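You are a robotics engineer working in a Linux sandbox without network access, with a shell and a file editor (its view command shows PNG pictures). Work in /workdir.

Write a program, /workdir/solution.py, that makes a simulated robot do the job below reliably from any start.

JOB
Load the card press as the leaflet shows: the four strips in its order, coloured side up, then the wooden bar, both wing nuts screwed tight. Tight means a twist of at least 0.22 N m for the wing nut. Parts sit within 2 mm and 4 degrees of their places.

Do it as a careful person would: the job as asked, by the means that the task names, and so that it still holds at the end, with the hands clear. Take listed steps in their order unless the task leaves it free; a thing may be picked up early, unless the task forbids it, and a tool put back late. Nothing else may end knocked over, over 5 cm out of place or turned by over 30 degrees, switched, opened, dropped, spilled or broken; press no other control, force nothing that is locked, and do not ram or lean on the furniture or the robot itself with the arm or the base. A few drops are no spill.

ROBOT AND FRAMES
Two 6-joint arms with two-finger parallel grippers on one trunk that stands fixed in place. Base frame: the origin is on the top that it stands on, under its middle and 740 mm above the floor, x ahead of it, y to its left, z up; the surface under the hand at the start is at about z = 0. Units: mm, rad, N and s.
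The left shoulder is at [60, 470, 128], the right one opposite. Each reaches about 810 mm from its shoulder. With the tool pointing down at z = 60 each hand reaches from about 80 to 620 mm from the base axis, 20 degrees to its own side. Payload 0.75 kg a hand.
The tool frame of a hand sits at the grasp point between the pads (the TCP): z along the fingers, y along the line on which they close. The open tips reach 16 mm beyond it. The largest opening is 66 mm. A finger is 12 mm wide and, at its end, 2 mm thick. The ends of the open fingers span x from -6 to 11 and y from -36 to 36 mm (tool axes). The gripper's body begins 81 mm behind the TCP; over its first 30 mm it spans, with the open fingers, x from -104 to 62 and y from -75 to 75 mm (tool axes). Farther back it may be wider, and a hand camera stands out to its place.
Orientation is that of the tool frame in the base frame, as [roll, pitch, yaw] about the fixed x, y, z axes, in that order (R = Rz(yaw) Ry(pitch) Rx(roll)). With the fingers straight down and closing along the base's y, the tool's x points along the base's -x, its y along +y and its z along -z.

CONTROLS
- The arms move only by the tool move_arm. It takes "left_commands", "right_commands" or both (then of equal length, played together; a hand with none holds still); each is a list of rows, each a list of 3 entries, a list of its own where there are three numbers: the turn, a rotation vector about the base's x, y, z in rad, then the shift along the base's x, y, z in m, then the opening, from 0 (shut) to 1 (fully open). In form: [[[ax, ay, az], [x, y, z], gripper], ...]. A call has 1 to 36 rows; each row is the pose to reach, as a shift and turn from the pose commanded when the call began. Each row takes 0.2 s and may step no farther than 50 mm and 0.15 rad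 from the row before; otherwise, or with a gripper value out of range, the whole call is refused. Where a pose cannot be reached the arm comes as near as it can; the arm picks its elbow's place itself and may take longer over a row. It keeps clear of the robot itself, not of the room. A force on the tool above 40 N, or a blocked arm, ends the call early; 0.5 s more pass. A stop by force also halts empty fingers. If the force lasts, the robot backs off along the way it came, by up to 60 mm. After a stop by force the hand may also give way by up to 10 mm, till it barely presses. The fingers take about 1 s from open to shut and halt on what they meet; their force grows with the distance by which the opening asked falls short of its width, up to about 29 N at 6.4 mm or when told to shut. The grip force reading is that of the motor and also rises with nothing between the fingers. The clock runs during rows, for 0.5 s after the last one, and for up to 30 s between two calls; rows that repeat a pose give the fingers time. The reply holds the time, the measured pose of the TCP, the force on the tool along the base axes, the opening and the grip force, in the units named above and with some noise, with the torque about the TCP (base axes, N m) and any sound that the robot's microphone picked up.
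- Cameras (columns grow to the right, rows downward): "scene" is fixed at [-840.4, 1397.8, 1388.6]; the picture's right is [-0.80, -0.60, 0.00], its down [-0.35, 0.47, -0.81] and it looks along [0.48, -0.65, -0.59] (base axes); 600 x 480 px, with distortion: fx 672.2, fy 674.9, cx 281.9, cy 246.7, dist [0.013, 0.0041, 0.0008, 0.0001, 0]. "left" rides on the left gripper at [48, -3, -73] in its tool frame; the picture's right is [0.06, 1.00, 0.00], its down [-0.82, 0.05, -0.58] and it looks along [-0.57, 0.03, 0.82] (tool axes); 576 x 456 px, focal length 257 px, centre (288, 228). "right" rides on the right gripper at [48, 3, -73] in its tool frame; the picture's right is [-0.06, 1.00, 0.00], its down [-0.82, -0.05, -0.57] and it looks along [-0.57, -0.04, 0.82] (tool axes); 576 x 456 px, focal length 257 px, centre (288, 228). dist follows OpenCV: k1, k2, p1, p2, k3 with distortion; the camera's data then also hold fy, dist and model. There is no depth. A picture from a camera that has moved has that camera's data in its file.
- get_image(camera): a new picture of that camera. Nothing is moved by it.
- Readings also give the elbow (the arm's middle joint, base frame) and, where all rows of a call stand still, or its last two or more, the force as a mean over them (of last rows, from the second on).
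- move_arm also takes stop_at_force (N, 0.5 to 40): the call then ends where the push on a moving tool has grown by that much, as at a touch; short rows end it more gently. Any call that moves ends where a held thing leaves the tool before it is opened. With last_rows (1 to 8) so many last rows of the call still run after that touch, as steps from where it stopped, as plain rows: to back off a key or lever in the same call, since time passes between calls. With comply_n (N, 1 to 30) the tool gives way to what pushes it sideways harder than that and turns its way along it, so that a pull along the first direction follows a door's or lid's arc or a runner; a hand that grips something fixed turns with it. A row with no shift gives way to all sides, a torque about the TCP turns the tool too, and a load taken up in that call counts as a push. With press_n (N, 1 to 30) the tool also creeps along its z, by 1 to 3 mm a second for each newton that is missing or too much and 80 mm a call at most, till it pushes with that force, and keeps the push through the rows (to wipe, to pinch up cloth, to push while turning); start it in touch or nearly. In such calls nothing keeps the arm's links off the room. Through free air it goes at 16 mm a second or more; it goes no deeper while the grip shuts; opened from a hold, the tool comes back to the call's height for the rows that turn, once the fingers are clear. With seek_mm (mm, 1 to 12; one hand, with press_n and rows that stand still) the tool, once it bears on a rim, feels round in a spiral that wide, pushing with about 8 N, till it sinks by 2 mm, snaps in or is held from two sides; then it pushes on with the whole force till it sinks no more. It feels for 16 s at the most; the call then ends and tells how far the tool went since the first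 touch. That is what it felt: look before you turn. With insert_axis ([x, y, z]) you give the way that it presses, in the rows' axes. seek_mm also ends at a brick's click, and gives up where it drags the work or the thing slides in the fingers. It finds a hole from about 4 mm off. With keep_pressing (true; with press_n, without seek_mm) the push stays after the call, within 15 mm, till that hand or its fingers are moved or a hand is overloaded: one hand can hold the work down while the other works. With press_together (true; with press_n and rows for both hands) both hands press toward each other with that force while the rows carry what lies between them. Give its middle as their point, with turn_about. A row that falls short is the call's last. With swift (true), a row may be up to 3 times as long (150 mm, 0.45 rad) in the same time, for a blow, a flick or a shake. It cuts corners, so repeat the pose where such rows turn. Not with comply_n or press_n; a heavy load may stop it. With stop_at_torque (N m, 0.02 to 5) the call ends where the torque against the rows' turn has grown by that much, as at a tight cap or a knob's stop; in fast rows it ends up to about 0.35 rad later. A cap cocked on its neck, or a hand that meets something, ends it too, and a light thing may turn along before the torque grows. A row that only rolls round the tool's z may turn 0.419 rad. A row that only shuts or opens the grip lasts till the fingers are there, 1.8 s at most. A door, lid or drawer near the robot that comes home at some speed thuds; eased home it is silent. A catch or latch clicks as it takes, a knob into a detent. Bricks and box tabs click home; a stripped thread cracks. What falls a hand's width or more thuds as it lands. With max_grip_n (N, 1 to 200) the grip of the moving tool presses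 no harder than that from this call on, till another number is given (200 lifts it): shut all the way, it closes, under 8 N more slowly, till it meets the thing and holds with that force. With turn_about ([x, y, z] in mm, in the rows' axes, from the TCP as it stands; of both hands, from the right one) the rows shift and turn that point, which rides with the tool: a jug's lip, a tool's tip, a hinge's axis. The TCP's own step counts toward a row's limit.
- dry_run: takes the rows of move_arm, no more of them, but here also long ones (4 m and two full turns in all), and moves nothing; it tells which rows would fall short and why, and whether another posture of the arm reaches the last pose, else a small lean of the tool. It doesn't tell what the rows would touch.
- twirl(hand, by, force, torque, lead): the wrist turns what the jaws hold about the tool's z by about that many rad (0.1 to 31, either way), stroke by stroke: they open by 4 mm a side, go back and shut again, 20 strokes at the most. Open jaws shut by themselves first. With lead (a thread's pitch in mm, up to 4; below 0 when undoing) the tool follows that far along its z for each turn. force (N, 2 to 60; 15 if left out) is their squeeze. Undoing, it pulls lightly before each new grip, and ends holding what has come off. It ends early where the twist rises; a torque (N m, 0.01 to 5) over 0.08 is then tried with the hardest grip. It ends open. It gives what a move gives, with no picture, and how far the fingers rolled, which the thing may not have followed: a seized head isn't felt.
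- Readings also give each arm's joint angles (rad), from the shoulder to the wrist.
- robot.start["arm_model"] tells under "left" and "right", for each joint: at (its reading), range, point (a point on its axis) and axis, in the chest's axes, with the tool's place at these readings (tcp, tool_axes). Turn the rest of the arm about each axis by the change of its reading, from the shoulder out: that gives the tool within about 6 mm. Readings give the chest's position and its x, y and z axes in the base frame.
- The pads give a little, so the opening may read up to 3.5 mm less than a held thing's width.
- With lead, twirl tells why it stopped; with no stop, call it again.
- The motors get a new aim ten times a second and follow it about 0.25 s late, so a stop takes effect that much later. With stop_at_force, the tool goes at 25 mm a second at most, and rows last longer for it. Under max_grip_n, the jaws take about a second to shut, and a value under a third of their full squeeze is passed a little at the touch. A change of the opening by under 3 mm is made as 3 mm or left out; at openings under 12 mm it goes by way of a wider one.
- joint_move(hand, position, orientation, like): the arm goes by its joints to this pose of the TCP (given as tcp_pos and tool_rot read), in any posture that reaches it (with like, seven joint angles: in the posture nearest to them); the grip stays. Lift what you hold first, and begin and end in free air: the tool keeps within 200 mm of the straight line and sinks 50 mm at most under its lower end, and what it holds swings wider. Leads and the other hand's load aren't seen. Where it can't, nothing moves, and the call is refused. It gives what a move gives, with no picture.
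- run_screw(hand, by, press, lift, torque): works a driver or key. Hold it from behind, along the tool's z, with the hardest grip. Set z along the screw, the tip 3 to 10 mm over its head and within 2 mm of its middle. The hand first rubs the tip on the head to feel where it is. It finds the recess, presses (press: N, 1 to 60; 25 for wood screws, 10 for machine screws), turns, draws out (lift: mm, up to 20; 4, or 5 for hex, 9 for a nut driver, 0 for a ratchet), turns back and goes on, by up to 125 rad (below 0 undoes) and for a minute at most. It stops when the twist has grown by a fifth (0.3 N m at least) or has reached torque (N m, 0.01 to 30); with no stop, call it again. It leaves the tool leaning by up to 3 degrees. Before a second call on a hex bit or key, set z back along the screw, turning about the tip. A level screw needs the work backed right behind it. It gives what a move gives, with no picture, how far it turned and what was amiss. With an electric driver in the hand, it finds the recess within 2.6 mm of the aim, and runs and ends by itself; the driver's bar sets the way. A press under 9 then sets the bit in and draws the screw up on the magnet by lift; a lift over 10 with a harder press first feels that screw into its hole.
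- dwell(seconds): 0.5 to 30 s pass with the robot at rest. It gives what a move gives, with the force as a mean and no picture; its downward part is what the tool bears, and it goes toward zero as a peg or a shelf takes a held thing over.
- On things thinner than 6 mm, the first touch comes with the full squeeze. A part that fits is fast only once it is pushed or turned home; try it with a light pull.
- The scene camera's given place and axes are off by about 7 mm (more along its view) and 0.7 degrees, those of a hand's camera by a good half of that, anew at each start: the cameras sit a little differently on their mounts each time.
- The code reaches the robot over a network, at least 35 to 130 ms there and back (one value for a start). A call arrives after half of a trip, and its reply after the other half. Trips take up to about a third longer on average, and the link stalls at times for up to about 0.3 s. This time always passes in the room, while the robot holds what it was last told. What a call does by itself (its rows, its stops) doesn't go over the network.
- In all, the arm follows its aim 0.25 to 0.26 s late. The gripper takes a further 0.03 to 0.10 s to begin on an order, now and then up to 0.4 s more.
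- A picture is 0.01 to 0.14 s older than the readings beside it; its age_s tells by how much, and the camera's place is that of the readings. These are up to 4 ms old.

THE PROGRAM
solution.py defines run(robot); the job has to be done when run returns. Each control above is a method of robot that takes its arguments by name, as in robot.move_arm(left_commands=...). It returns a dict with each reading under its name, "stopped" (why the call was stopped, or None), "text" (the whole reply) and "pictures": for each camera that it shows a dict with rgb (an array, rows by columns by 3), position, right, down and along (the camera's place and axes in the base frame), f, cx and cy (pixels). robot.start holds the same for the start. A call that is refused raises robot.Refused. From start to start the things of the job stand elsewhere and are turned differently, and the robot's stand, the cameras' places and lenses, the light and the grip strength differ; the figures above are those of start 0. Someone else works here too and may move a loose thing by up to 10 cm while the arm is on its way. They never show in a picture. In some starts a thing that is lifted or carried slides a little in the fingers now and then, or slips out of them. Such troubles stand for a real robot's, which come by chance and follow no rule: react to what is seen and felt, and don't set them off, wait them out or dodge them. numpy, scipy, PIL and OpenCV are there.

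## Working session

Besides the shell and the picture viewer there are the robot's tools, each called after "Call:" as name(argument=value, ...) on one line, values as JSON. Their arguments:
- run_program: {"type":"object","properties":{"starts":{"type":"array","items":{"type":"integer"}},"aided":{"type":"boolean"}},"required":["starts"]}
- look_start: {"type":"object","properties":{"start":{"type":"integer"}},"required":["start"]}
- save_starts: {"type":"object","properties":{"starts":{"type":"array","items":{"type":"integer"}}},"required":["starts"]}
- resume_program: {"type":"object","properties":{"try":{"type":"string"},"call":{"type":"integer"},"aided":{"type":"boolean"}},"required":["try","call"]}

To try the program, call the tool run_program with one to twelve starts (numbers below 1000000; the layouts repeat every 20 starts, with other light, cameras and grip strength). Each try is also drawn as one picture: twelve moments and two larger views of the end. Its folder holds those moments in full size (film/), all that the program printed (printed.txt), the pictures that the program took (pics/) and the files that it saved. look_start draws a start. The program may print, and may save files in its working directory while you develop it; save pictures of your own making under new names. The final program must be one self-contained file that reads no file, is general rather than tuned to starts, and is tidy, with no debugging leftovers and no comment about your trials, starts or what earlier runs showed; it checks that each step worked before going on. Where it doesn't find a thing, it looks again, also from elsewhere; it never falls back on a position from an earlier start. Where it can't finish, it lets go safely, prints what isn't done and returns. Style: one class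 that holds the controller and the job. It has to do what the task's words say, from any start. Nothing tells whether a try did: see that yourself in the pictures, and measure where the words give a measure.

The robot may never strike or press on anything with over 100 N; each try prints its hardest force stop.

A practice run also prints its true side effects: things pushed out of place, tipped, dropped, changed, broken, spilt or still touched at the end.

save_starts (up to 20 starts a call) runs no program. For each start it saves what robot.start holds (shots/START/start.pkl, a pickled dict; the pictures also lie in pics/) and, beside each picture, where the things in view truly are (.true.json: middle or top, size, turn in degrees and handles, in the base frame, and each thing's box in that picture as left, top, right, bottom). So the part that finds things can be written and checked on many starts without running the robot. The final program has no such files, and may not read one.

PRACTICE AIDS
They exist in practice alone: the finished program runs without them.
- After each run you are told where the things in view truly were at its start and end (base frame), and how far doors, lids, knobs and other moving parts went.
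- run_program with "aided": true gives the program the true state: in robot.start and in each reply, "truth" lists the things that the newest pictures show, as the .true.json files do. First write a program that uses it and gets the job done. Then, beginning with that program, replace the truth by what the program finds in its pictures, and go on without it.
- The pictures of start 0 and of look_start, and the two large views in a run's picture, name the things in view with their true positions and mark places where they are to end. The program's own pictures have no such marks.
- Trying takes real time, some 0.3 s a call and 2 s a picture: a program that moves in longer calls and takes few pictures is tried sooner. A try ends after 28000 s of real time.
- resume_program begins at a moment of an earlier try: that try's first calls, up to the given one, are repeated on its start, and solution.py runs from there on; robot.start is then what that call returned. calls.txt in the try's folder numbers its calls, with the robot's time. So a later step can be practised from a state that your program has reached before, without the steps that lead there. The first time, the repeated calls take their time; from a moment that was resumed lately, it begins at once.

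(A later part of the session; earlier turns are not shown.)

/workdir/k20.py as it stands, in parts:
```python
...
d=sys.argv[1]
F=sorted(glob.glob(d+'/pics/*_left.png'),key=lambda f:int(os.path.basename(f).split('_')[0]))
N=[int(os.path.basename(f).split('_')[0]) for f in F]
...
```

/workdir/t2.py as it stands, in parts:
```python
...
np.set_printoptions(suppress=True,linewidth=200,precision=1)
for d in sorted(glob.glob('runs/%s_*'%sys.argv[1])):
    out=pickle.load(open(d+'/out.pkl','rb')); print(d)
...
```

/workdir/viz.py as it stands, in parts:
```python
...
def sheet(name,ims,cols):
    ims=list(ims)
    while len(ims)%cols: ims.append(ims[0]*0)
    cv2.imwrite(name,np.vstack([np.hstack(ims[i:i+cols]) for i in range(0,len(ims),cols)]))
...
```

Call:
run_program(starts=[263,264,265,266,267,268,269,270,271,272])

```text
start 263: the program ran to its end; ended at 1229 s after 489 calls; force stops 0; side effects: none; picture: runs/051_start263/film.png
truly, at the start (base frame, mm): card strip middle [324.0, -245.0, 20.0], turned -90.0 degrees; card strip middle [414.0, 235.0, 20.0], turned -90.0 degrees; card strip middle [324.0, 235.0, 20.0], turned -90.0 degrees; card strip middle [414.0, -245.0, 20.0], turned -90.0 degrees; press bar middle [171.0, 221.0, 17.0], turned 161.0 degrees; wing nut middle [186.0, -167.0, 16.0], turned 160.0 degrees; wing nut middle [159.0, -281.0, 9.0], turned -151.0 degrees; card press middle [339.0, -5.0, 43.0], turned -90.0 degrees; press board middle [319.0, -5.0, 9.0], turned -90.0 degrees; leaflet middle [589.0, -5.0, 133.0], turned -90.0 degrees
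truly, at the end (base frame, mm): card strip middle [339.0, -4.0, 37.0], turned -90.0 degrees; card strip middle [340.0, -4.0, 40.0], turned -90.0 degrees; card strip middle [340.0, -4.0, 43.0], turned -90.0 degrees; card strip middle [339.0, -5.0, 46.0], turned -90.0 degrees; press bar middle [339.0, -4.0, 57.0], turned 90.0 degrees; wing nut middle [339.0, -84.0, 76.0], turned -29.0 degrees; wing nut middle [339.0, 76.0, 76.0], turned -146.0 degrees
Done: red, white, blue, black, the bar and both wing nuts.

start 264: the program ran to its end; ended at 1376 s after 573 calls; force stops 0; side effects: none; picture: runs/051_start264/film.png
truly, at the start (base frame, mm): card strip middle [374.0, -195.0, 20.0], turned -90.0 degrees; card strip middle [464.0, 285.0, 20.0], turned -90.0 degrees; card strip middle [374.0, 285.0, 20.0], turned -90.0 degrees; card strip middle [464.0, -195.0, 20.0], turned -90.0 degrees; press bar middle [268.0, 252.0, 17.0], turned 69.0 degrees; wing nut middle [280.0, -40.0, 16.0], turned 160.0 degrees; wing nut middle [131.0, -275.0, 8.0], turned 98.0 degrees; card press middle [389.0, 45.0, 43.0], turned -90.0 degrees; press board middle [369.0, 45.0, 9.0], turned -90.0 degrees; leaflet middle [641.0, 157.0, 133.0], turned -91.0 degrees
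truly, at the end (base frame, mm): card strip middle [387.0, 45.0, 37.0], turned -91.0 degrees; card strip middle [388.0, 45.0, 40.0], turned -91.0 degrees; card strip middle [387.0, 45.0, 43.0], turned -91.0 degrees; card strip middle [387.0, 46.0, 46.0], turned -91.0 degrees; press bar middle [388.0, 46.0, 57.0], turned 89.0 degrees; wing nut middle [387.0, -35.0, 76.0], turned -38.0 degrees; wing nut middle [388.0, 125.0, 76.0], turned -109.0 degrees
Trying again: the right hand was stopped in row 5 (right hand): the held thing left the tool; the commanded pose is now the measured one
Trying again: the left hand was stopped in row 5 (left hand): the held thing left the tool; the commanded pose is now the measured one
Done: red, white, blue, black, the bar and both wing nuts.

start 265: the program ran to its end; ended at 1152 s after 472 calls; force stops 0; side effects: none; picture: runs/051_start265/film.png
truly, at the start (base frame, mm): card strip middle [324.0, -245.0, 20.0], turned -90.0 degrees; card strip middle [414.0, 235.0, 20.0], turned -90.0 degrees; card strip middle [324.0, 235.0, 20.0], turned -90.0 degrees; card strip middle [414.0, -245.0, 20.0], turned -90.0 degrees; press bar middle [197.0, 255.0, 17.0], turned -80.0 degrees; wing nut middle [211.0, -8.0, 16.0], turned -87.0 degrees; wing nut middle [80.0, -279.0, 8.0], turned 130.0 degrees; card press middle [339.0, -5.0, 43.0], turned -90.0 degrees; press board middle [319.0, -5.0, 9.0], turned -90.0 degrees; leaflet middle [595.0, 5.0, 133.0], turned -90.0 degrees
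truly, at the end (base frame, mm): card strip middle [339.0, -5.0, 37.0], turned -90.0 degrees; card strip middle [339.0, -5.0, 40.0], turned -90.0 degrees; card strip middle [338.0, -5.0, 46.0], turned -90.0 degrees; press bar middle [339.0, -4.0, 57.0], turned -90.0 degrees; wing nut middle [339.0, -84.0, 76.0], turned -12.0 degrees; wing nut middle [339.0, 76.0, 76.0], turned -140.0 degrees
Done: red, white, blue, black, the bar and both wing nuts.

start 266: the program ran to its end; ended at 1224 s after 507 calls; force stops 0; side effects: none; picture: runs/051_start266/film.png
truly, at the start (base frame, mm): card strip middle [224.0, -245.0, 20.0], turned -90.0 degrees; card strip middle [314.0, 235.0, 20.0], turned -90.0 degrees; card strip middle [224.0, 235.0, 20.0], turned -90.0 degrees; card strip middle [314.0, -245.0, 20.0], turned -90.0 degrees; press bar middle [73.0, 239.0, 17.0], turned -49.0 degrees; wing nut middle [122.0, -249.0, 16.0], turned -16.0 degrees; wing nut middle [163.0, -318.0, 16.0], turned -61.0 degrees; card press middle [239.0, -5.0, 43.0], turned -90.0 degrees; press board middle [219.0, -5.0, 9.0], turned -90.0 degrees; leaflet middle [499.0, 16.0, 133.0], turned -90.0 degrees
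truly, at the end (base frame, mm): card strip middle [239.0, -4.0, 37.0], turned -90.0 degrees; card strip middle [239.0, -4.0, 40.0], turned -90.0 degrees; card strip middle [239.0, -5.0, 43.0], turned -90.0 degrees; card strip middle [240.0, -4.0, 46.0], turned -90.0 degrees; press bar middle [240.0, -4.0, 57.0], turned -90.0 degrees; wing nut middle [239.0, 76.0, 76.0], turned -137.0 degrees; wing nut middle [239.0, -84.0, 76.0], turned 1.0 degrees
Done: red, white, blue, black, the bar and both wing nuts.

start 267: the program ran to its end; ended at 1150 s after 471 calls; force stops 0; side effects: none; picture: runs/051_start267/film.png
truly, at the start (base frame, mm): card strip middle [324.0, -245.0, 20.0], turned -90.0 degrees; card strip middle [414.0, 235.0, 20.0], turned -90.0 degrees; card strip middle [324.0, 235.0, 20.0], turned -90.0 degrees; card strip middle [414.0, -245.0, 20.0], turned -90.0 degrees; press bar middle [200.0, 235.0, 17.0], turned -56.0 degrees; wing nut middle [211.0, -173.0, 16.0], turned 36.0 degrees; wing nut middle [99.0, -285.0, 8.0], turned 35.0 degrees; card press middle [339.0, -5.0, 43.0], turned -90.0 degrees; press board middle [319.0, -5.0, 9.0], turned -90.0 degrees; leaflet middle [595.0, -29.0, 133.0], turned -89.0 degrees
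truly, at the end (base frame, mm): card strip middle [340.0, -4.0, 37.0], turned -90.0 degrees; card strip middle [339.0, -5.0, 40.0], turned -90.0 degrees; card strip middle [338.0, -5.0, 43.0], turned -90.0 degrees; card strip middle [339.0, -5.0, 46.0], turned -90.0 degrees; press bar middle [339.0, -5.0, 57.0], turned -90.0 degrees; wing nut middle [339.0, -84.0, 76.0], turned -4.0 degrees; wing nut middle [339.0, 76.0, 76.0], turned -116.0 degrees
Done: red, white, blue, black, the bar and both wing nuts.

start 268: the program ran to its end; ended at 1307 s after 540 calls; force stops 0; side effects: none; picture: runs/051_start268/film.png
truly, at the start (base frame, mm): card strip middle [224.0, -245.0, 20.0], turned -90.0 degrees; card strip middle [314.0, 235.0, 20.0], turned -90.0 degrees; card strip middle [224.0, 235.0, 20.0], turned -90.0 degrees; card strip middle [314.0, -245.0, 20.0], turned -90.0 degrees; press bar middle [57.0, 215.0, 16.0], turned -152.0 degrees; wing nut middle [72.0, -219.0, 16.0], turned -13.0 degrees; wing nut middle [61.0, -307.0, 10.0], turned -45.0 degrees; leaflet middle [493.0, 14.0, 133.0], turned -88.0 degrees; card press middle [239.0, -5.0, 43.0], turned -90.0 degrees; press board middle [219.0, -5.0, 9.0], turned -90.0 degrees
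truly, at the end (base frame, mm): card strip middle [239.0, -5.0, 37.0], turned -90.0 degrees; card strip middle [240.0, -6.0, 40.0], turned -90.0 degrees; card strip middle [239.0, -6.0, 43.0], turned -90.0 degrees; card strip middle [238.0, -5.0, 46.0], turned -90.0 degrees; press bar middle [239.0, -6.0, 57.0], turned -90.0 degrees; wing nut middle [239.0, -85.0, 76.0], turned -16.0 degrees; wing nut middle [239.0, 75.0, 76.0], turned -131.0 degrees
Done: red, white, blue, black, the bar and both wing nuts.

start 269: the program ran to its end; ended at 1281 s after 513 calls; force stops 0; side effects: none; picture: runs/051_start269/film.png
truly, at the start (base frame, mm): card strip middle [324.0, -245.0, 20.0], turned -90.0 degrees; card strip middle [414.0, 235.0, 20.0], turned -90.0 degrees; card strip middle [324.0, 235.0, 20.0], turned -90.0 degrees; card strip middle [414.0, -245.0, 20.0], turned -90.0 degrees; press bar middle [151.0, 253.0, 16.0], turned 179.0 degrees; wing nut middle [217.0, -255.0, 16.0], turned -173.0 degrees; wing nut middle [203.0, -345.0, 16.0], turned -150.0 degrees; card press middle [339.0, -5.0, 43.0], turned -90.0 degrees; press board middle [319.0, -5.0, 9.0], turned -90.0 degrees; leaflet middle [589.0, -5.0, 133.0], turned -90.0 degrees
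truly, at the end (base frame, mm): card strip middle [338.0, -5.0, 37.0], turned -90.0 degrees; card strip middle [339.0, -5.0, 40.0], turned -90.0 degrees; card strip middle [338.0, -5.0, 43.0], turned -90.0 degrees; card strip middle [339.0, -4.0, 46.0], turned -90.0 degrees; press bar middle [339.0, -4.0, 57.0], turned 90.0 degrees; wing nut middle [339.0, -84.0, 76.0], turned -29.0 degrees; wing nut middle [339.0, 76.0, 76.0], turned -122.0 degrees
Trying again: the left hand was stopped in row 5 (left hand): the held thing left the tool; the commanded pose is now the measured one
Trying again: the left hand was stopped in row 6 (left hand): the held thing left the tool; the commanded pose is now the measured one
Done: red, white, blue, black, the bar and both wing nuts.

start 270: the program ran to its end; ended at 1411 s after 606 calls; force stops 0; side effects: none; picture: runs/051_start270/film.png
truly, at the start (base frame, mm): card strip middle [224.0, -245.0, 20.0], turned -90.0 degrees; card strip middle [314.0, 235.0, 20.0], turned -90.0 degrees; card strip middle [224.0, 235.0, 20.0], turned -90.0 degrees; card strip middle [314.0, -245.0, 20.0], turned -90.0 degrees; press bar middle [119.0, 253.0, 17.0], turned -79.0 degrees; wing nut middle [81.0, 122.0, 16.0], turned -2.0 degrees; wing nut middle [156.0, -368.0, 8.0], turned -166.0 degrees; card press middle [239.0, -5.0, 43.0], turned -90.0 degrees; press board middle [219.0, -5.0, 9.0], turned -90.0 degrees; leaflet middle [491.0, -2.0, 133.0], turned -91.0 degrees
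truly, at the end (base frame, mm): card strip middle [238.0, -5.0, 37.0], turned -90.0 degrees; card strip middle [239.0, -5.0, 40.0], turned -90.0 degrees; card strip middle [239.0, -5.0, 43.0], turned -90.0 degrees; card strip middle [239.0, -4.0, 46.0], turned -90.0 degrees; press bar middle [240.0, -5.0, 57.0], turned -90.0 degrees; wing nut middle [239.0, -84.0, 76.0], turned 174.0 degrees; wing nut middle [239.0, 76.0, 76.0], turned 58.0 degrees
Trying again: the right hand was stopped in row 5 (right hand): the held thing left the tool; the commanded pose is now the measured one
Trying again: the right hand was stopped in row 5 (right hand): the held thing left the tool; the commanded pose is now the measured one
Trying again: the right hand was stopped in row 5 (right hand): the held thing left the tool; the commanded pose is now the measured one
Done: red, white, blue, black, the bar and both wing nuts.

start 271: the program ran to its end; ended at 1385 s after 548 calls; force stops 0; side effects: none; picture: runs/051_start271/film.png
truly, at the start (base frame, mm): card strip middle [374.0, -195.0, 20.0], turned -90.0 degrees; card strip middle [464.0, 285.0, 20.0], turned -90.0 degrees; card strip middle [374.0, 285.0, 20.0], turned -90.0 degrees; card strip middle [464.0, -195.0, 20.0], turned -90.0 degrees; press bar middle [235.0, 309.0, 17.0], turned -74.0 degrees; wing nut middle [248.0, -188.0, 16.0], turned 144.0 degrees; wing nut middle [206.0, -327.0, 8.0], turned -170.0 degrees; card press middle [389.0, 45.0, 43.0], turned -90.0 degrees; press board middle [369.0, 45.0, 9.0], turned -90.0 degrees; leaflet middle [641.0, 55.0, 133.0], turned -88.0 degrees
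truly, at the end (base frame, mm): card strip middle [389.0, 46.0, 37.0], turned -90.0 degrees; card strip middle [388.0, 45.0, 40.0], turned -90.0 degrees; card strip middle [388.0, 45.0, 43.0], turned -90.0 degrees; card strip middle [390.0, 46.0, 46.0], turned -90.0 degrees; press bar middle [389.0, 45.0, 57.0], turned -90.0 degrees; wing nut middle [389.0, -35.0, 76.0], turned -36.0 degrees; wing nut middle [389.0, 125.0, 76.0], turned -111.0 degrees
Done: red, white, blue, black, the bar and both wing nuts.

start 272: the program ran to its end; ended at 1161 s after 477 calls; force stops 0; side effects: none; picture: runs/051_start272/film.png
truly, at the start (base frame, mm): card strip middle [324.0, -245.0, 20.0], turned -90.0 degrees; card strip middle [414.0, 235.0, 20.0], turned -90.0 degrees; card strip middle [324.0, 235.0, 20.0], turned -90.0 degrees; card strip middle [414.0, -245.0, 20.0], turned -90.0 degrees; press bar middle [158.0, 207.0, 16.0], turned 29.0 degrees; wing nut middle [197.0, -138.0, 16.0], turned -70.0 degrees; wing nut middle [249.0, -331.0, 16.0], turned 150.0 degrees; card press middle [339.0, -5.0, 43.0], turned -90.0 degrees; press board middle [319.0, -5.0, 9.0], turned -90.0 degrees; leaflet middle [589.0, -17.0, 133.0], turned -91.0 degrees
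truly, at the end (base frame, mm): card strip middle [340.0, -4.0, 37.0], turned -90.0 degrees; card strip middle [339.0, -5.0, 40.0], turned -90.0 degrees; card strip middle [339.0, -4.0, 43.0], turned -90.0 degrees; card strip middle [339.0, -4.0, 46.0], turned -90.0 degrees; press bar middle [338.0, -4.0, 57.0], turned 90.0 degrees; wing nut middle [339.0, -84.0, 76.0], turned -8.0 degrees; wing nut middle [339.0, 76.0, 76.0], turned -151.0 degrees
Done: red, white, blue, black, the bar and both wing nuts.
```

```bash
cd /workdir; ls runs/051_start263 runs/051_start263/film; cat > k30.py <<'E'
import glob,os,cv2,numpy as np,sys
from viz import sheet
ims=[]
for d in sorted(glob.glob('runs/%s_*'%sys.argv[1])):
    F=sorted(glob.glob(d+'/pics/*_left.png'),key=lambda f:int(os.path.basename(f).split('_')[0]))
    a=cv2.resize(cv2.imread(F[-1])[20:360,100:476],(400,362))
    G=sorted(glob.glob(d+'/film/*.png'))
    s=cv2.imread([g for g in G if 'scene' in g][-1] if any('scene' in g for g in G) else G[-1])
    h,w=s.shape[:2]; s=cv2.resize(s[int(.1*h):int(.75*h),int(.12*w):int(.8*w)],(400,306))
    im=np.vstack([a,s]); cv2.putText(im,d.split('_')[-1],(4,18),0,0.6,(0,200,0),2); ims.append(im)
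sheet('v/a.png',ims,5)
E
python k30.py 051
```

```text
runs/051_start263:
calls.txt
film
film.png
pics
printed.txt
solution.py

runs/051_start263/film:
00_0s.png
01_40s.png
02_83s.png
03_125s.png
04_196s.png
05_295s.png
06_415s.png
07_577s.png
08_800s.png
09_937s.png
10_1098s.png
11_1229s.png
```

View /workdir/v/a.png

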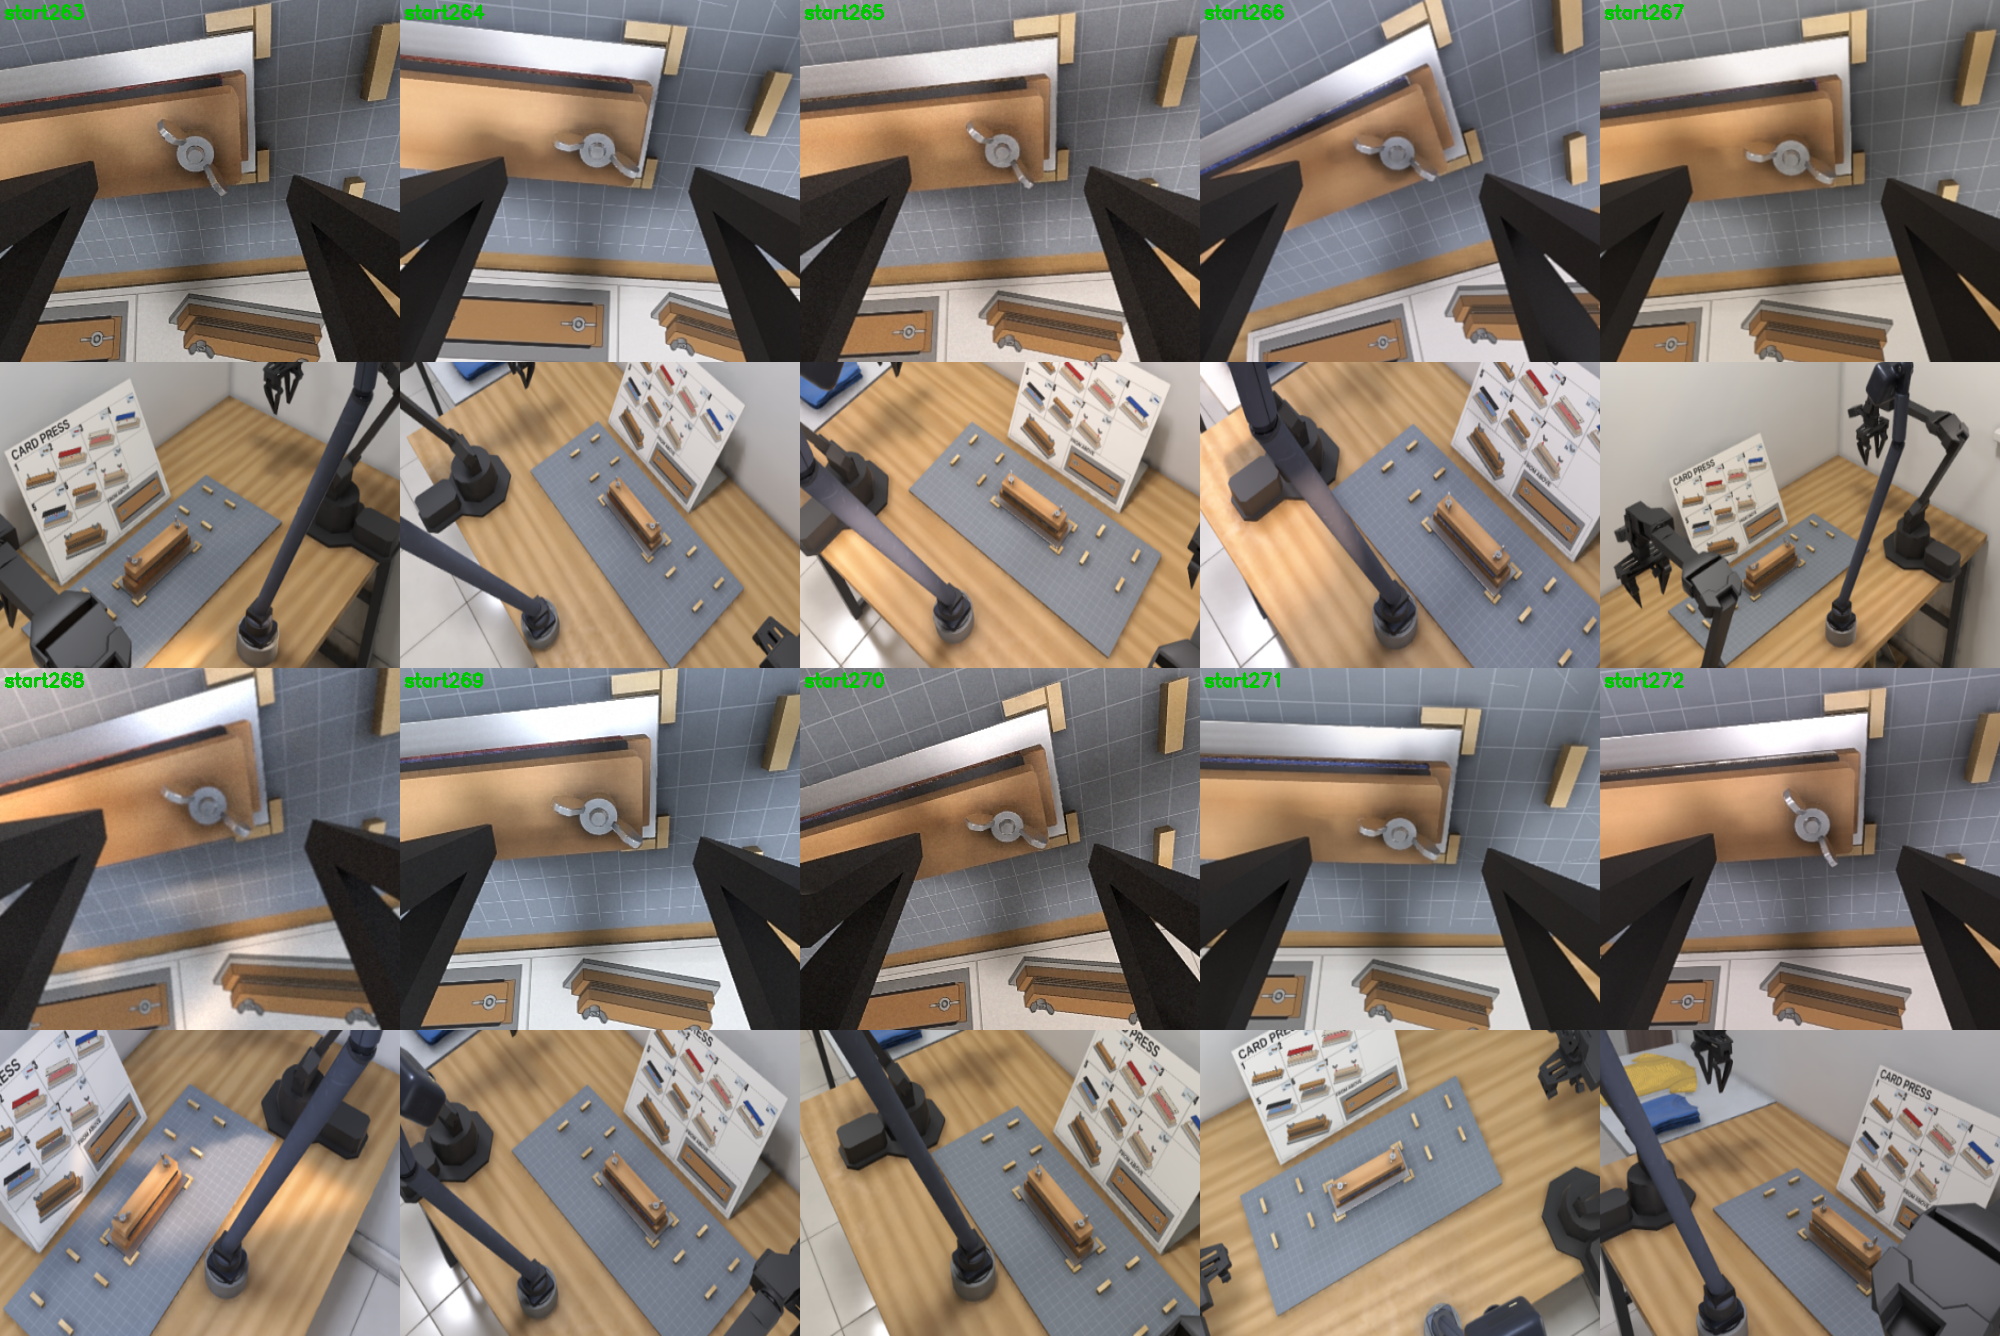

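Call:
run_program(starts=[273,274,275,276,277,278,279,280,281,282])

```text
start 273: the program ran to its end; ended at 1371 s after 580 calls; force stops 0; side effects: none; picture: runs/052_start273/film.png
truly, at the start (base frame, mm): card strip middle [324.0, -145.0, 20.0], turned -90.0 degrees; card strip middle [414.0, 335.0, 20.0], turned -90.0 degrees; card strip middle [324.0, 335.0, 20.0], turned -90.0 degrees; card strip middle [414.0, -145.0, 20.0], turned -90.0 degrees; press bar middle [142.0, 278.0, 15.0], turned 8.0 degrees; wing nut middle [180.0, -80.0, 16.0], turned 151.0 degrees; wing nut middle [195.0, -251.0, 16.0], turned 62.0 degrees; card press middle [339.0, 95.0, 43.0], turned -90.0 degrees; press board middle [319.0, 95.0, 9.0], turned -90.0 degrees; leaflet middle [591.0, 101.0, 133.0], turned -88.0 degrees
truly, at the end (base frame, mm): card strip middle [338.0, 95.0, 37.0], turned -90.0 degrees; card strip middle [338.0, 94.0, 40.0], turned -90.0 degrees; card strip middle [338.0, 94.0, 43.0], turned -90.0 degrees; card strip middle [339.0, 96.0, 46.0], turned -90.0 degrees; press bar middle [339.0, 95.0, 57.0], turned -90.0 degrees; wing nut middle [338.0, 15.0, 76.0], turned 3.0 degrees; wing nut middle [339.0, 175.0, 76.0], turned 9.0 degrees; card press middle [338.0, 95.0, 43.0], turned -90.0 degrees; press board middle [319.0, 95.0, 9.0], turned -90.0 degrees
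Trying again: the left hand was stopped in row 5 (left hand): the held thing left the tool; the commanded pose is now the measured one
Trying again: the right hand was stopped in row 4 (right hand): the held thing left the tool; the commanded pose is now the measured one
Done: red, white, blue, black, the bar and both wing nuts.

start 274: the program ran to its end; ended at 1475 s after 615 calls; force stops 0; side effects: none; picture: runs/052_start274/film.png
truly, at the start (base frame, mm): card strip middle [324.0, -195.0, 20.0], turned -90.0 degrees; card strip middle [414.0, 285.0, 20.0], turned -90.0 degrees; card strip middle [324.0, 285.0, 20.0], turned -90.0 degrees; card strip middle [414.0, -195.0, 20.0], turned -90.0 degrees; press bar middle [200.0, 289.0, 17.0], turned -66.0 degrees; wing nut middle [180.0, -112.0, 16.0], turned 122.0 degrees; wing nut middle [233.0, -330.0, 8.0], turned 138.0 degrees; card press middle [339.0, 45.0, 43.0], turned -90.0 degrees; press board middle [319.0, 45.0, 9.0], turned -90.0 degrees; leaflet middle [584.0, 21.0, 133.0], turned -90.0 degrees
truly, at the end (base frame, mm): card strip middle [339.0, 46.0, 37.0], turned -90.0 degrees; card strip middle [339.0, 45.0, 46.0], turned -90.0 degrees; press bar middle [340.0, 45.0, 57.0], turned -90.0 degrees; wing nut middle [339.0, 125.0, 76.0], turned 40.0 degrees; wing nut middle [339.0, -35.0, 76.0], turned -1.0 degrees
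Trying again: the right hand was stopped in row 15 (right hand): the held thing left the tool; the commanded pose is now the measured one
Trying again: the right hand was stopped in row 6 (right hand): the held thing left the tool; the commanded pose is now the measured one
Done: red, white, blue, black, the bar and both wing nuts.

start 275: the program ran to its end; ended at 1197 s after 497 calls; force stops 0; side effects: none; picture: runs/052_start275/film.png
truly, at the start (base frame, mm): card strip middle [224.0, -245.0, 20.0], turned -90.0 degrees; card strip middle [314.0, 235.0, 20.0], turned -90.0 degrees; card strip middle [224.0, 235.0, 20.0], turned -90.0 degrees; card strip middle [314.0, -245.0, 20.0], turned -90.0 degrees; press bar middle [139.0, 235.0, 17.0], turned -90.0 degrees; wing nut middle [143.0, -5.0, 16.0], turned -79.0 degrees; wing nut middle [92.0, -276.0, 16.0], turned -3.0 degrees; card press middle [239.0, -5.0, 43.0], turned -90.0 degrees; press board middle [219.0, -5.0, 9.0], turned -90.0 degrees; leaflet middle [489.0, -5.0, 133.0], turned -90.0 degrees
truly, at the end (base frame, mm): card strip middle [240.0, -4.0, 37.0], turned -90.0 degrees; card strip middle [239.0, -5.0, 40.0], turned -90.0 degrees; card strip middle [239.0, -4.0, 43.0], turned -90.0 degrees; card strip middle [239.0, -4.0, 46.0], turned -90.0 degrees; press bar middle [238.0, -4.0, 57.0], turned -90.0 degrees; wing nut middle [239.0, 76.0, 76.0], turned 49.0 degrees; wing nut middle [239.0, -84.0, 76.0], turned 1.0 degrees
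Trying again: the left hand was stopped in row 6 (left hand): the held thing left the tool; the commanded pose is now the measured one
Done: red, white, blue, black, the bar and both wing nuts.

start 276: the program ran to its end; ended at 1262 s after 528 calls; force stops 0; side effects: none; picture: runs/052_start276/film.png
truly, at the start (base frame, mm): card strip middle [224.0, -245.0, 20.0], turned -90.0 degrees; card strip middle [314.0, 235.0, 20.0], turned -90.0 degrees; card strip middle [224.0, 235.0, 20.0], turned -90.0 degrees; card strip middle [314.0, -245.0, 20.0], turned -90.0 degrees; press bar middle [71.0, 252.0, 17.0], turned -34.0 degrees; wing nut middle [110.0, -202.0, 16.0], turned -44.0 degrees; wing nut middle [73.0, -316.0, 16.0], turned 0.0 degrees; leaflet middle [487.0, -6.0, 133.0], turned -88.0 degrees; card press middle [239.0, -5.0, 43.0], turned -90.0 degrees; press board middle [219.0, -5.0, 9.0], turned -90.0 degrees
truly, at the end (base frame, mm): card strip middle [239.0, -4.0, 37.0], turned -90.0 degrees; card strip middle [239.0, -4.0, 40.0], turned -90.0 degrees; card strip middle [239.0, -5.0, 43.0], turned -90.0 degrees; card strip middle [238.0, -4.0, 46.0], turned -90.0 degrees; press bar middle [238.0, -4.0, 57.0], turned -90.0 degrees; wing nut middle [238.0, -84.0, 76.0], turned -6.0 degrees; wing nut middle [239.0, 76.0, 76.0], turned -144.0 degrees
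Trying again: the right hand was stopped in row 5 (right hand): the held thing left the tool; the commanded pose is now the measured one
Trying again: the right hand was stopped in row 5 (right hand): the held thing left the tool; the commanded pose is now the measured one
Done: red, white, blue, black, the bar and both wing nuts.

start 277: the program ran to its end; ended at 1397 s after 560 calls; force stops 0; side effects: none; picture: runs/052_start277/film.png
truly, at the start (base frame, mm): card strip middle [324.0, -145.0, 20.0], turned -90.0 degrees; card strip middle [414.0, 335.0, 20.0], turned -90.0 degrees; card strip middle [324.0, 335.0, 20.0], turned -90.0 degrees; card strip middle [414.0, -145.0, 20.0], turned -90.0 degrees; press bar middle [140.0, 250.0, 15.0], turned 180.0 degrees; wing nut middle [199.0, -163.0, 16.0], turned -84.0 degrees; wing nut middle [249.0, -250.0, 16.0], turned 45.0 degrees; card press middle [339.0, 95.0, 43.0], turned -90.0 degrees; press board middle [319.0, 95.0, 9.0], turned -90.0 degrees; leaflet middle [595.0, 96.0, 133.0], turned -91.0 degrees
truly, at the end (base frame, mm): card strip middle [339.0, 95.0, 37.0], turned -90.0 degrees; card strip middle [340.0, 95.0, 40.0], turned -90.0 degrees; card strip middle [339.0, 96.0, 46.0], turned -91.0 degrees; press bar middle [340.0, 95.0, 57.0], turned -90.0 degrees; wing nut middle [339.0, 15.0, 76.0], turned -14.0 degrees; wing nut middle [339.0, 175.0, 76.0], turned -113.0 degrees; card press middle [339.0, 95.0, 43.0], turned -90.0 degrees; press board middle [319.0, 95.0, 9.0], turned -90.0 degrees
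Trying again: the left hand was stopped in row 19 (left hand): the held thing left the tool; the commanded pose is now the measured one
Trying again: the left hand was stopped in row 5 (left hand): the held thing left the tool; the commanded pose is now the measured one
Trying again: the bar is not where it was seen
Done: red, white, blue, black, the bar and both wing nuts.

start 278: the program ran to its end; ended at 1162 s after 470 calls; force stops 0; side effects: none; picture: runs/052_start278/film.png
truly, at the start (base frame, mm): card strip middle [324.0, -245.0, 20.0], turned -90.0 degrees; card strip middle [414.0, 235.0, 20.0], turned -90.0 degrees; card strip middle [324.0, 235.0, 20.0], turned -90.0 degrees; card strip middle [414.0, -245.0, 20.0], turned -90.0 degrees; press bar middle [192.0, 262.0, 17.0], turned -100.0 degrees; wing nut middle [235.0, -9.0, 16.0], turned 40.0 degrees; wing nut middle [236.0, -316.0, 16.0], turned -173.0 degrees; card press middle [339.0, -5.0, 43.0], turned -90.0 degrees; press board middle [319.0, -5.0, 9.0], turned -90.0 degrees; leaflet middle [591.0, -9.0, 133.0], turned -92.0 degrees
truly, at the end (base frame, mm): card strip middle [339.0, -4.0, 37.0], turned -90.0 degrees; card strip middle [339.0, -4.0, 40.0], turned -90.0 degrees; card strip middle [338.0, -4.0, 43.0], turned -90.0 degrees; card strip middle [339.0, -5.0, 46.0], turned -90.0 degrees; press bar middle [340.0, -6.0, 57.0], turned -90.0 degrees; wing nut middle [339.0, 75.0, 76.0], turned 53.0 degrees; wing nut middle [339.0, -85.0, 76.0], turned -9.0 degrees
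Done: red, white, blue, black, the bar and both wing nuts.

start 279: the program ran to its end; ended at 1594 s after 673 calls; force stops 0; side effects: none; picture: runs/052_start279/film.png
truly, at the start (base frame, mm): card strip middle [324.0, -295.0, 20.0], turned -90.0 degrees; card strip middle [414.0, 185.0, 20.0], turned -90.0 degrees; card strip middle [324.0, 185.0, 20.0], turned -90.0 degrees; card strip middle [414.0, -295.0, 20.0], turned -90.0 degrees; press bar middle [141.0, 199.0, 15.0], turned -23.0 degrees; wing nut middle [240.0, -49.0, 16.0], turned 169.0 degrees; wing nut middle [192.0, -386.0, 16.0], turned -100.0 degrees; card press middle [339.0, -55.0, 43.0], turned -90.0 degrees; press board middle [319.0, -55.0, 9.0], turned -90.0 degrees; leaflet middle [593.0, -66.0, 133.0], turned -89.0 degrees
truly, at the end (base frame, mm): card strip middle [339.0, -53.0, 37.0], turned -90.0 degrees; card strip middle [339.0, -55.0, 40.0], turned -90.0 degrees; card strip middle [338.0, -53.0, 43.0], turned -90.0 degrees; card strip middle [340.0, -53.0, 46.0], turned -90.0 degrees; press bar middle [339.0, -53.0, 57.0], turned -90.0 degrees; wing nut middle [339.0, 26.0, 76.0], turned 19.0 degrees; wing nut middle [339.0, -134.0, 76.0], turned -13.0 degrees
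Done: red, white, blue, black, the bar and both wing nuts.

start 280: the program ran to its end; ended at 1546 s after 628 calls; force stops 0; side effects: none; picture: runs/052_start280/film.png
truly, at the start (base frame, mm): card strip middle [324.0, -245.0, 20.0], turned -90.0 degrees; card strip middle [414.0, 235.0, 20.0], turned -90.0 degrees; card strip middle [324.0, 235.0, 20.0], turned -90.0 degrees; card strip middle [414.0, -245.0, 20.0], turned -90.0 degrees; press bar middle [152.0, 257.0, 16.0], turned -162.0 degrees; wing nut middle [235.0, 77.0, 16.0], turned 24.0 degrees; wing nut middle [247.0, -362.0, 11.0], turned -75.0 degrees; card press middle [339.0, -5.0, 43.0], turned -90.0 degrees; press board middle [319.0, -5.0, 9.0], turned -90.0 degrees; leaflet middle [590.0, 20.0, 133.0], turned -91.0 degrees
truly, at the end (base frame, mm): card strip middle [339.0, -4.0, 37.0], turned -90.0 degrees; card strip middle [338.0, -5.0, 40.0], turned -90.0 degrees; card strip middle [338.0, -4.0, 43.0], turned -90.0 degrees; card strip middle [339.0, -5.0, 46.0], turned -90.0 degrees; press bar middle [339.0, -4.0, 57.0], turned 90.0 degrees; wing nut middle [339.0, -84.0, 76.0], turned -177.0 degrees; wing nut middle [339.0, 76.0, 76.0], turned -150.0 degrees
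Trying again: the right hand was stopped in row 5 (right hand): the held thing left the tool; the commanded pose is now the measured one
Trying again: the left hand was stopped in row 5 (left hand): the held thing left the tool; the commanded pose is now the measured one
Done: red, white, blue, black, the bar and both wing nuts.

start 281: the program ran to its end; ended at 1233 s after 488 calls; force stops 0; side effects: none; picture: runs/052_start281/film.png
truly, at the start (base frame, mm): card strip middle [374.0, -195.0, 20.0], turned -90.0 degrees; card strip middle [464.0, 285.0, 20.0], turned -90.0 degrees; card strip middle [374.0, 285.0, 20.0], turned -90.0 degrees; card strip middle [464.0, -195.0, 20.0], turned -90.0 degrees; press bar middle [232.0, 221.0, 17.0], turned 148.0 degrees; wing nut middle [225.0, -213.0, 14.0], turned 146.0 degrees; wing nut middle [225.0, -287.0, 12.0], turned 25.0 degrees; card press middle [389.0, 45.0, 43.0], turned -90.0 degrees; press board middle [369.0, 45.0, 9.0], turned -90.0 degrees; leaflet middle [636.0, 89.0, 133.0], turned -90.0 degrees
truly, at the end (base frame, mm): card strip middle [389.0, 46.0, 37.0], turned -90.0 degrees; card strip middle [389.0, 45.0, 40.0], turned -90.0 degrees; card strip middle [389.0, 46.0, 43.0], turned -90.0 degrees; card strip middle [390.0, 45.0, 46.0], turned -90.0 degrees; press bar middle [390.0, 46.0, 57.0], turned 90.0 degrees; wing nut middle [390.0, 125.0, 76.0], turned -123.0 degrees
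Done: red, white, blue, black, the bar and both wing nuts.

start 282: the program ran to its end; ended at 1363 s after 565 calls; force stops 0; side effects: none; picture: runs/052_start282/film.png
truly, at the start (base frame, mm): card strip middle [324.0, -145.0, 20.0], turned -90.0 degrees; card strip middle [414.0, 335.0, 20.0], turned -90.0 degrees; card strip middle [324.0, 335.0, 20.0], turned -90.0 degrees; card strip middle [414.0, -145.0, 20.0], turned -90.0 degrees; press bar middle [151.0, 272.0, 16.0], turned -173.0 degrees; wing nut middle [226.0, -167.0, 16.0], turned -165.0 degrees; wing nut middle [257.0, -244.0, 16.0], turned 19.0 degrees; card press middle [339.0, 95.0, 43.0], turned -90.0 degrees; press board middle [319.0, 95.0, 9.0], turned -90.0 degrees; leaflet middle [584.0, 76.0, 133.0], turned -89.0 degrees
truly, at the end (base frame, mm): card strip middle [338.0, 96.0, 37.0], turned -90.0 degrees; card strip middle [338.0, 96.0, 40.0], turned -90.0 degrees; card strip middle [339.0, 95.0, 43.0], turned -90.0 degrees; card strip middle [340.0, 95.0, 46.0], turned -90.0 degrees; press bar middle [339.0, 95.0, 57.0], turned 90.0 degrees; wing nut middle [339.0, 15.0, 76.0], turned -29.0 degrees; wing nut middle [339.0, 175.0, 76.0], turned -109.0 degrees; card press middle [339.0, 95.0, 43.0], turned -90.0 degrees; press board middle [319.0, 95.0, 9.0], turned -90.0 degrees
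Done: red, white, blue, black, the bar and both wing nuts.
```

```bash
cd /workdir; cmp solution.py runs/052_start282/solution.py && cmp solution.py runs/051_start263/solution.py && echo same; python k30.py 052; cat > k31.py <<'E'
import glob,os,cv2,numpy as np
from viz import sheet
num=lambda f:int(os.path.basename(f).split('_')[0])
ims=[]
for s in (281,279,273):
    F=sorted(glob.glob('runs/052_start%d/pics/*_right.png'%s),key=num)
    print(s,[num(f) for f in F][-22:])
for f in sorted(glob.glob('runs/052_start281/film/*.png'))[-1:]:
    im=cv2.imread(f); h,w=im.shape[:2]; ims.append(cv2.resize(im[int(.15*h):int(.7*h),int(.2*w):int(.75*w)],(900,720),interpolation=cv2.INTER_CUBIC))
G=sorted(glob.glob('runs/052_start274/film/*.png'))
small=[cv2.resize(cv2.imread(g)[70:340,120:460],(450,360),interpolation=cv2.INTER_CUBIC) for g in G[4:8]]
ims.append(np.vstack([np.hstack(small[:2]),np.hstack(small[2:])]))
sheet('v/b.png',ims,2)
E
python k31.py
```

```text
same
281 [170, 174, 176, 178, 182, 216, 218, 222, 224, 226, 228, 244, 248, 253, 288, 320, 322, 397, 399, 411, 415, 421]
279 [487, 491, 494, 496, 498, 500, 514, 518, 524, 527, 533, 559, 562, 565, 567, 569, 571, 586, 589, 595, 619, 622]
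273 [315, 319, 322, 325, 327, 329, 331, 346, 350, 356, 382, 386, 391, 414, 416, 487, 489, 500, 504, 510, 531, 534]
```

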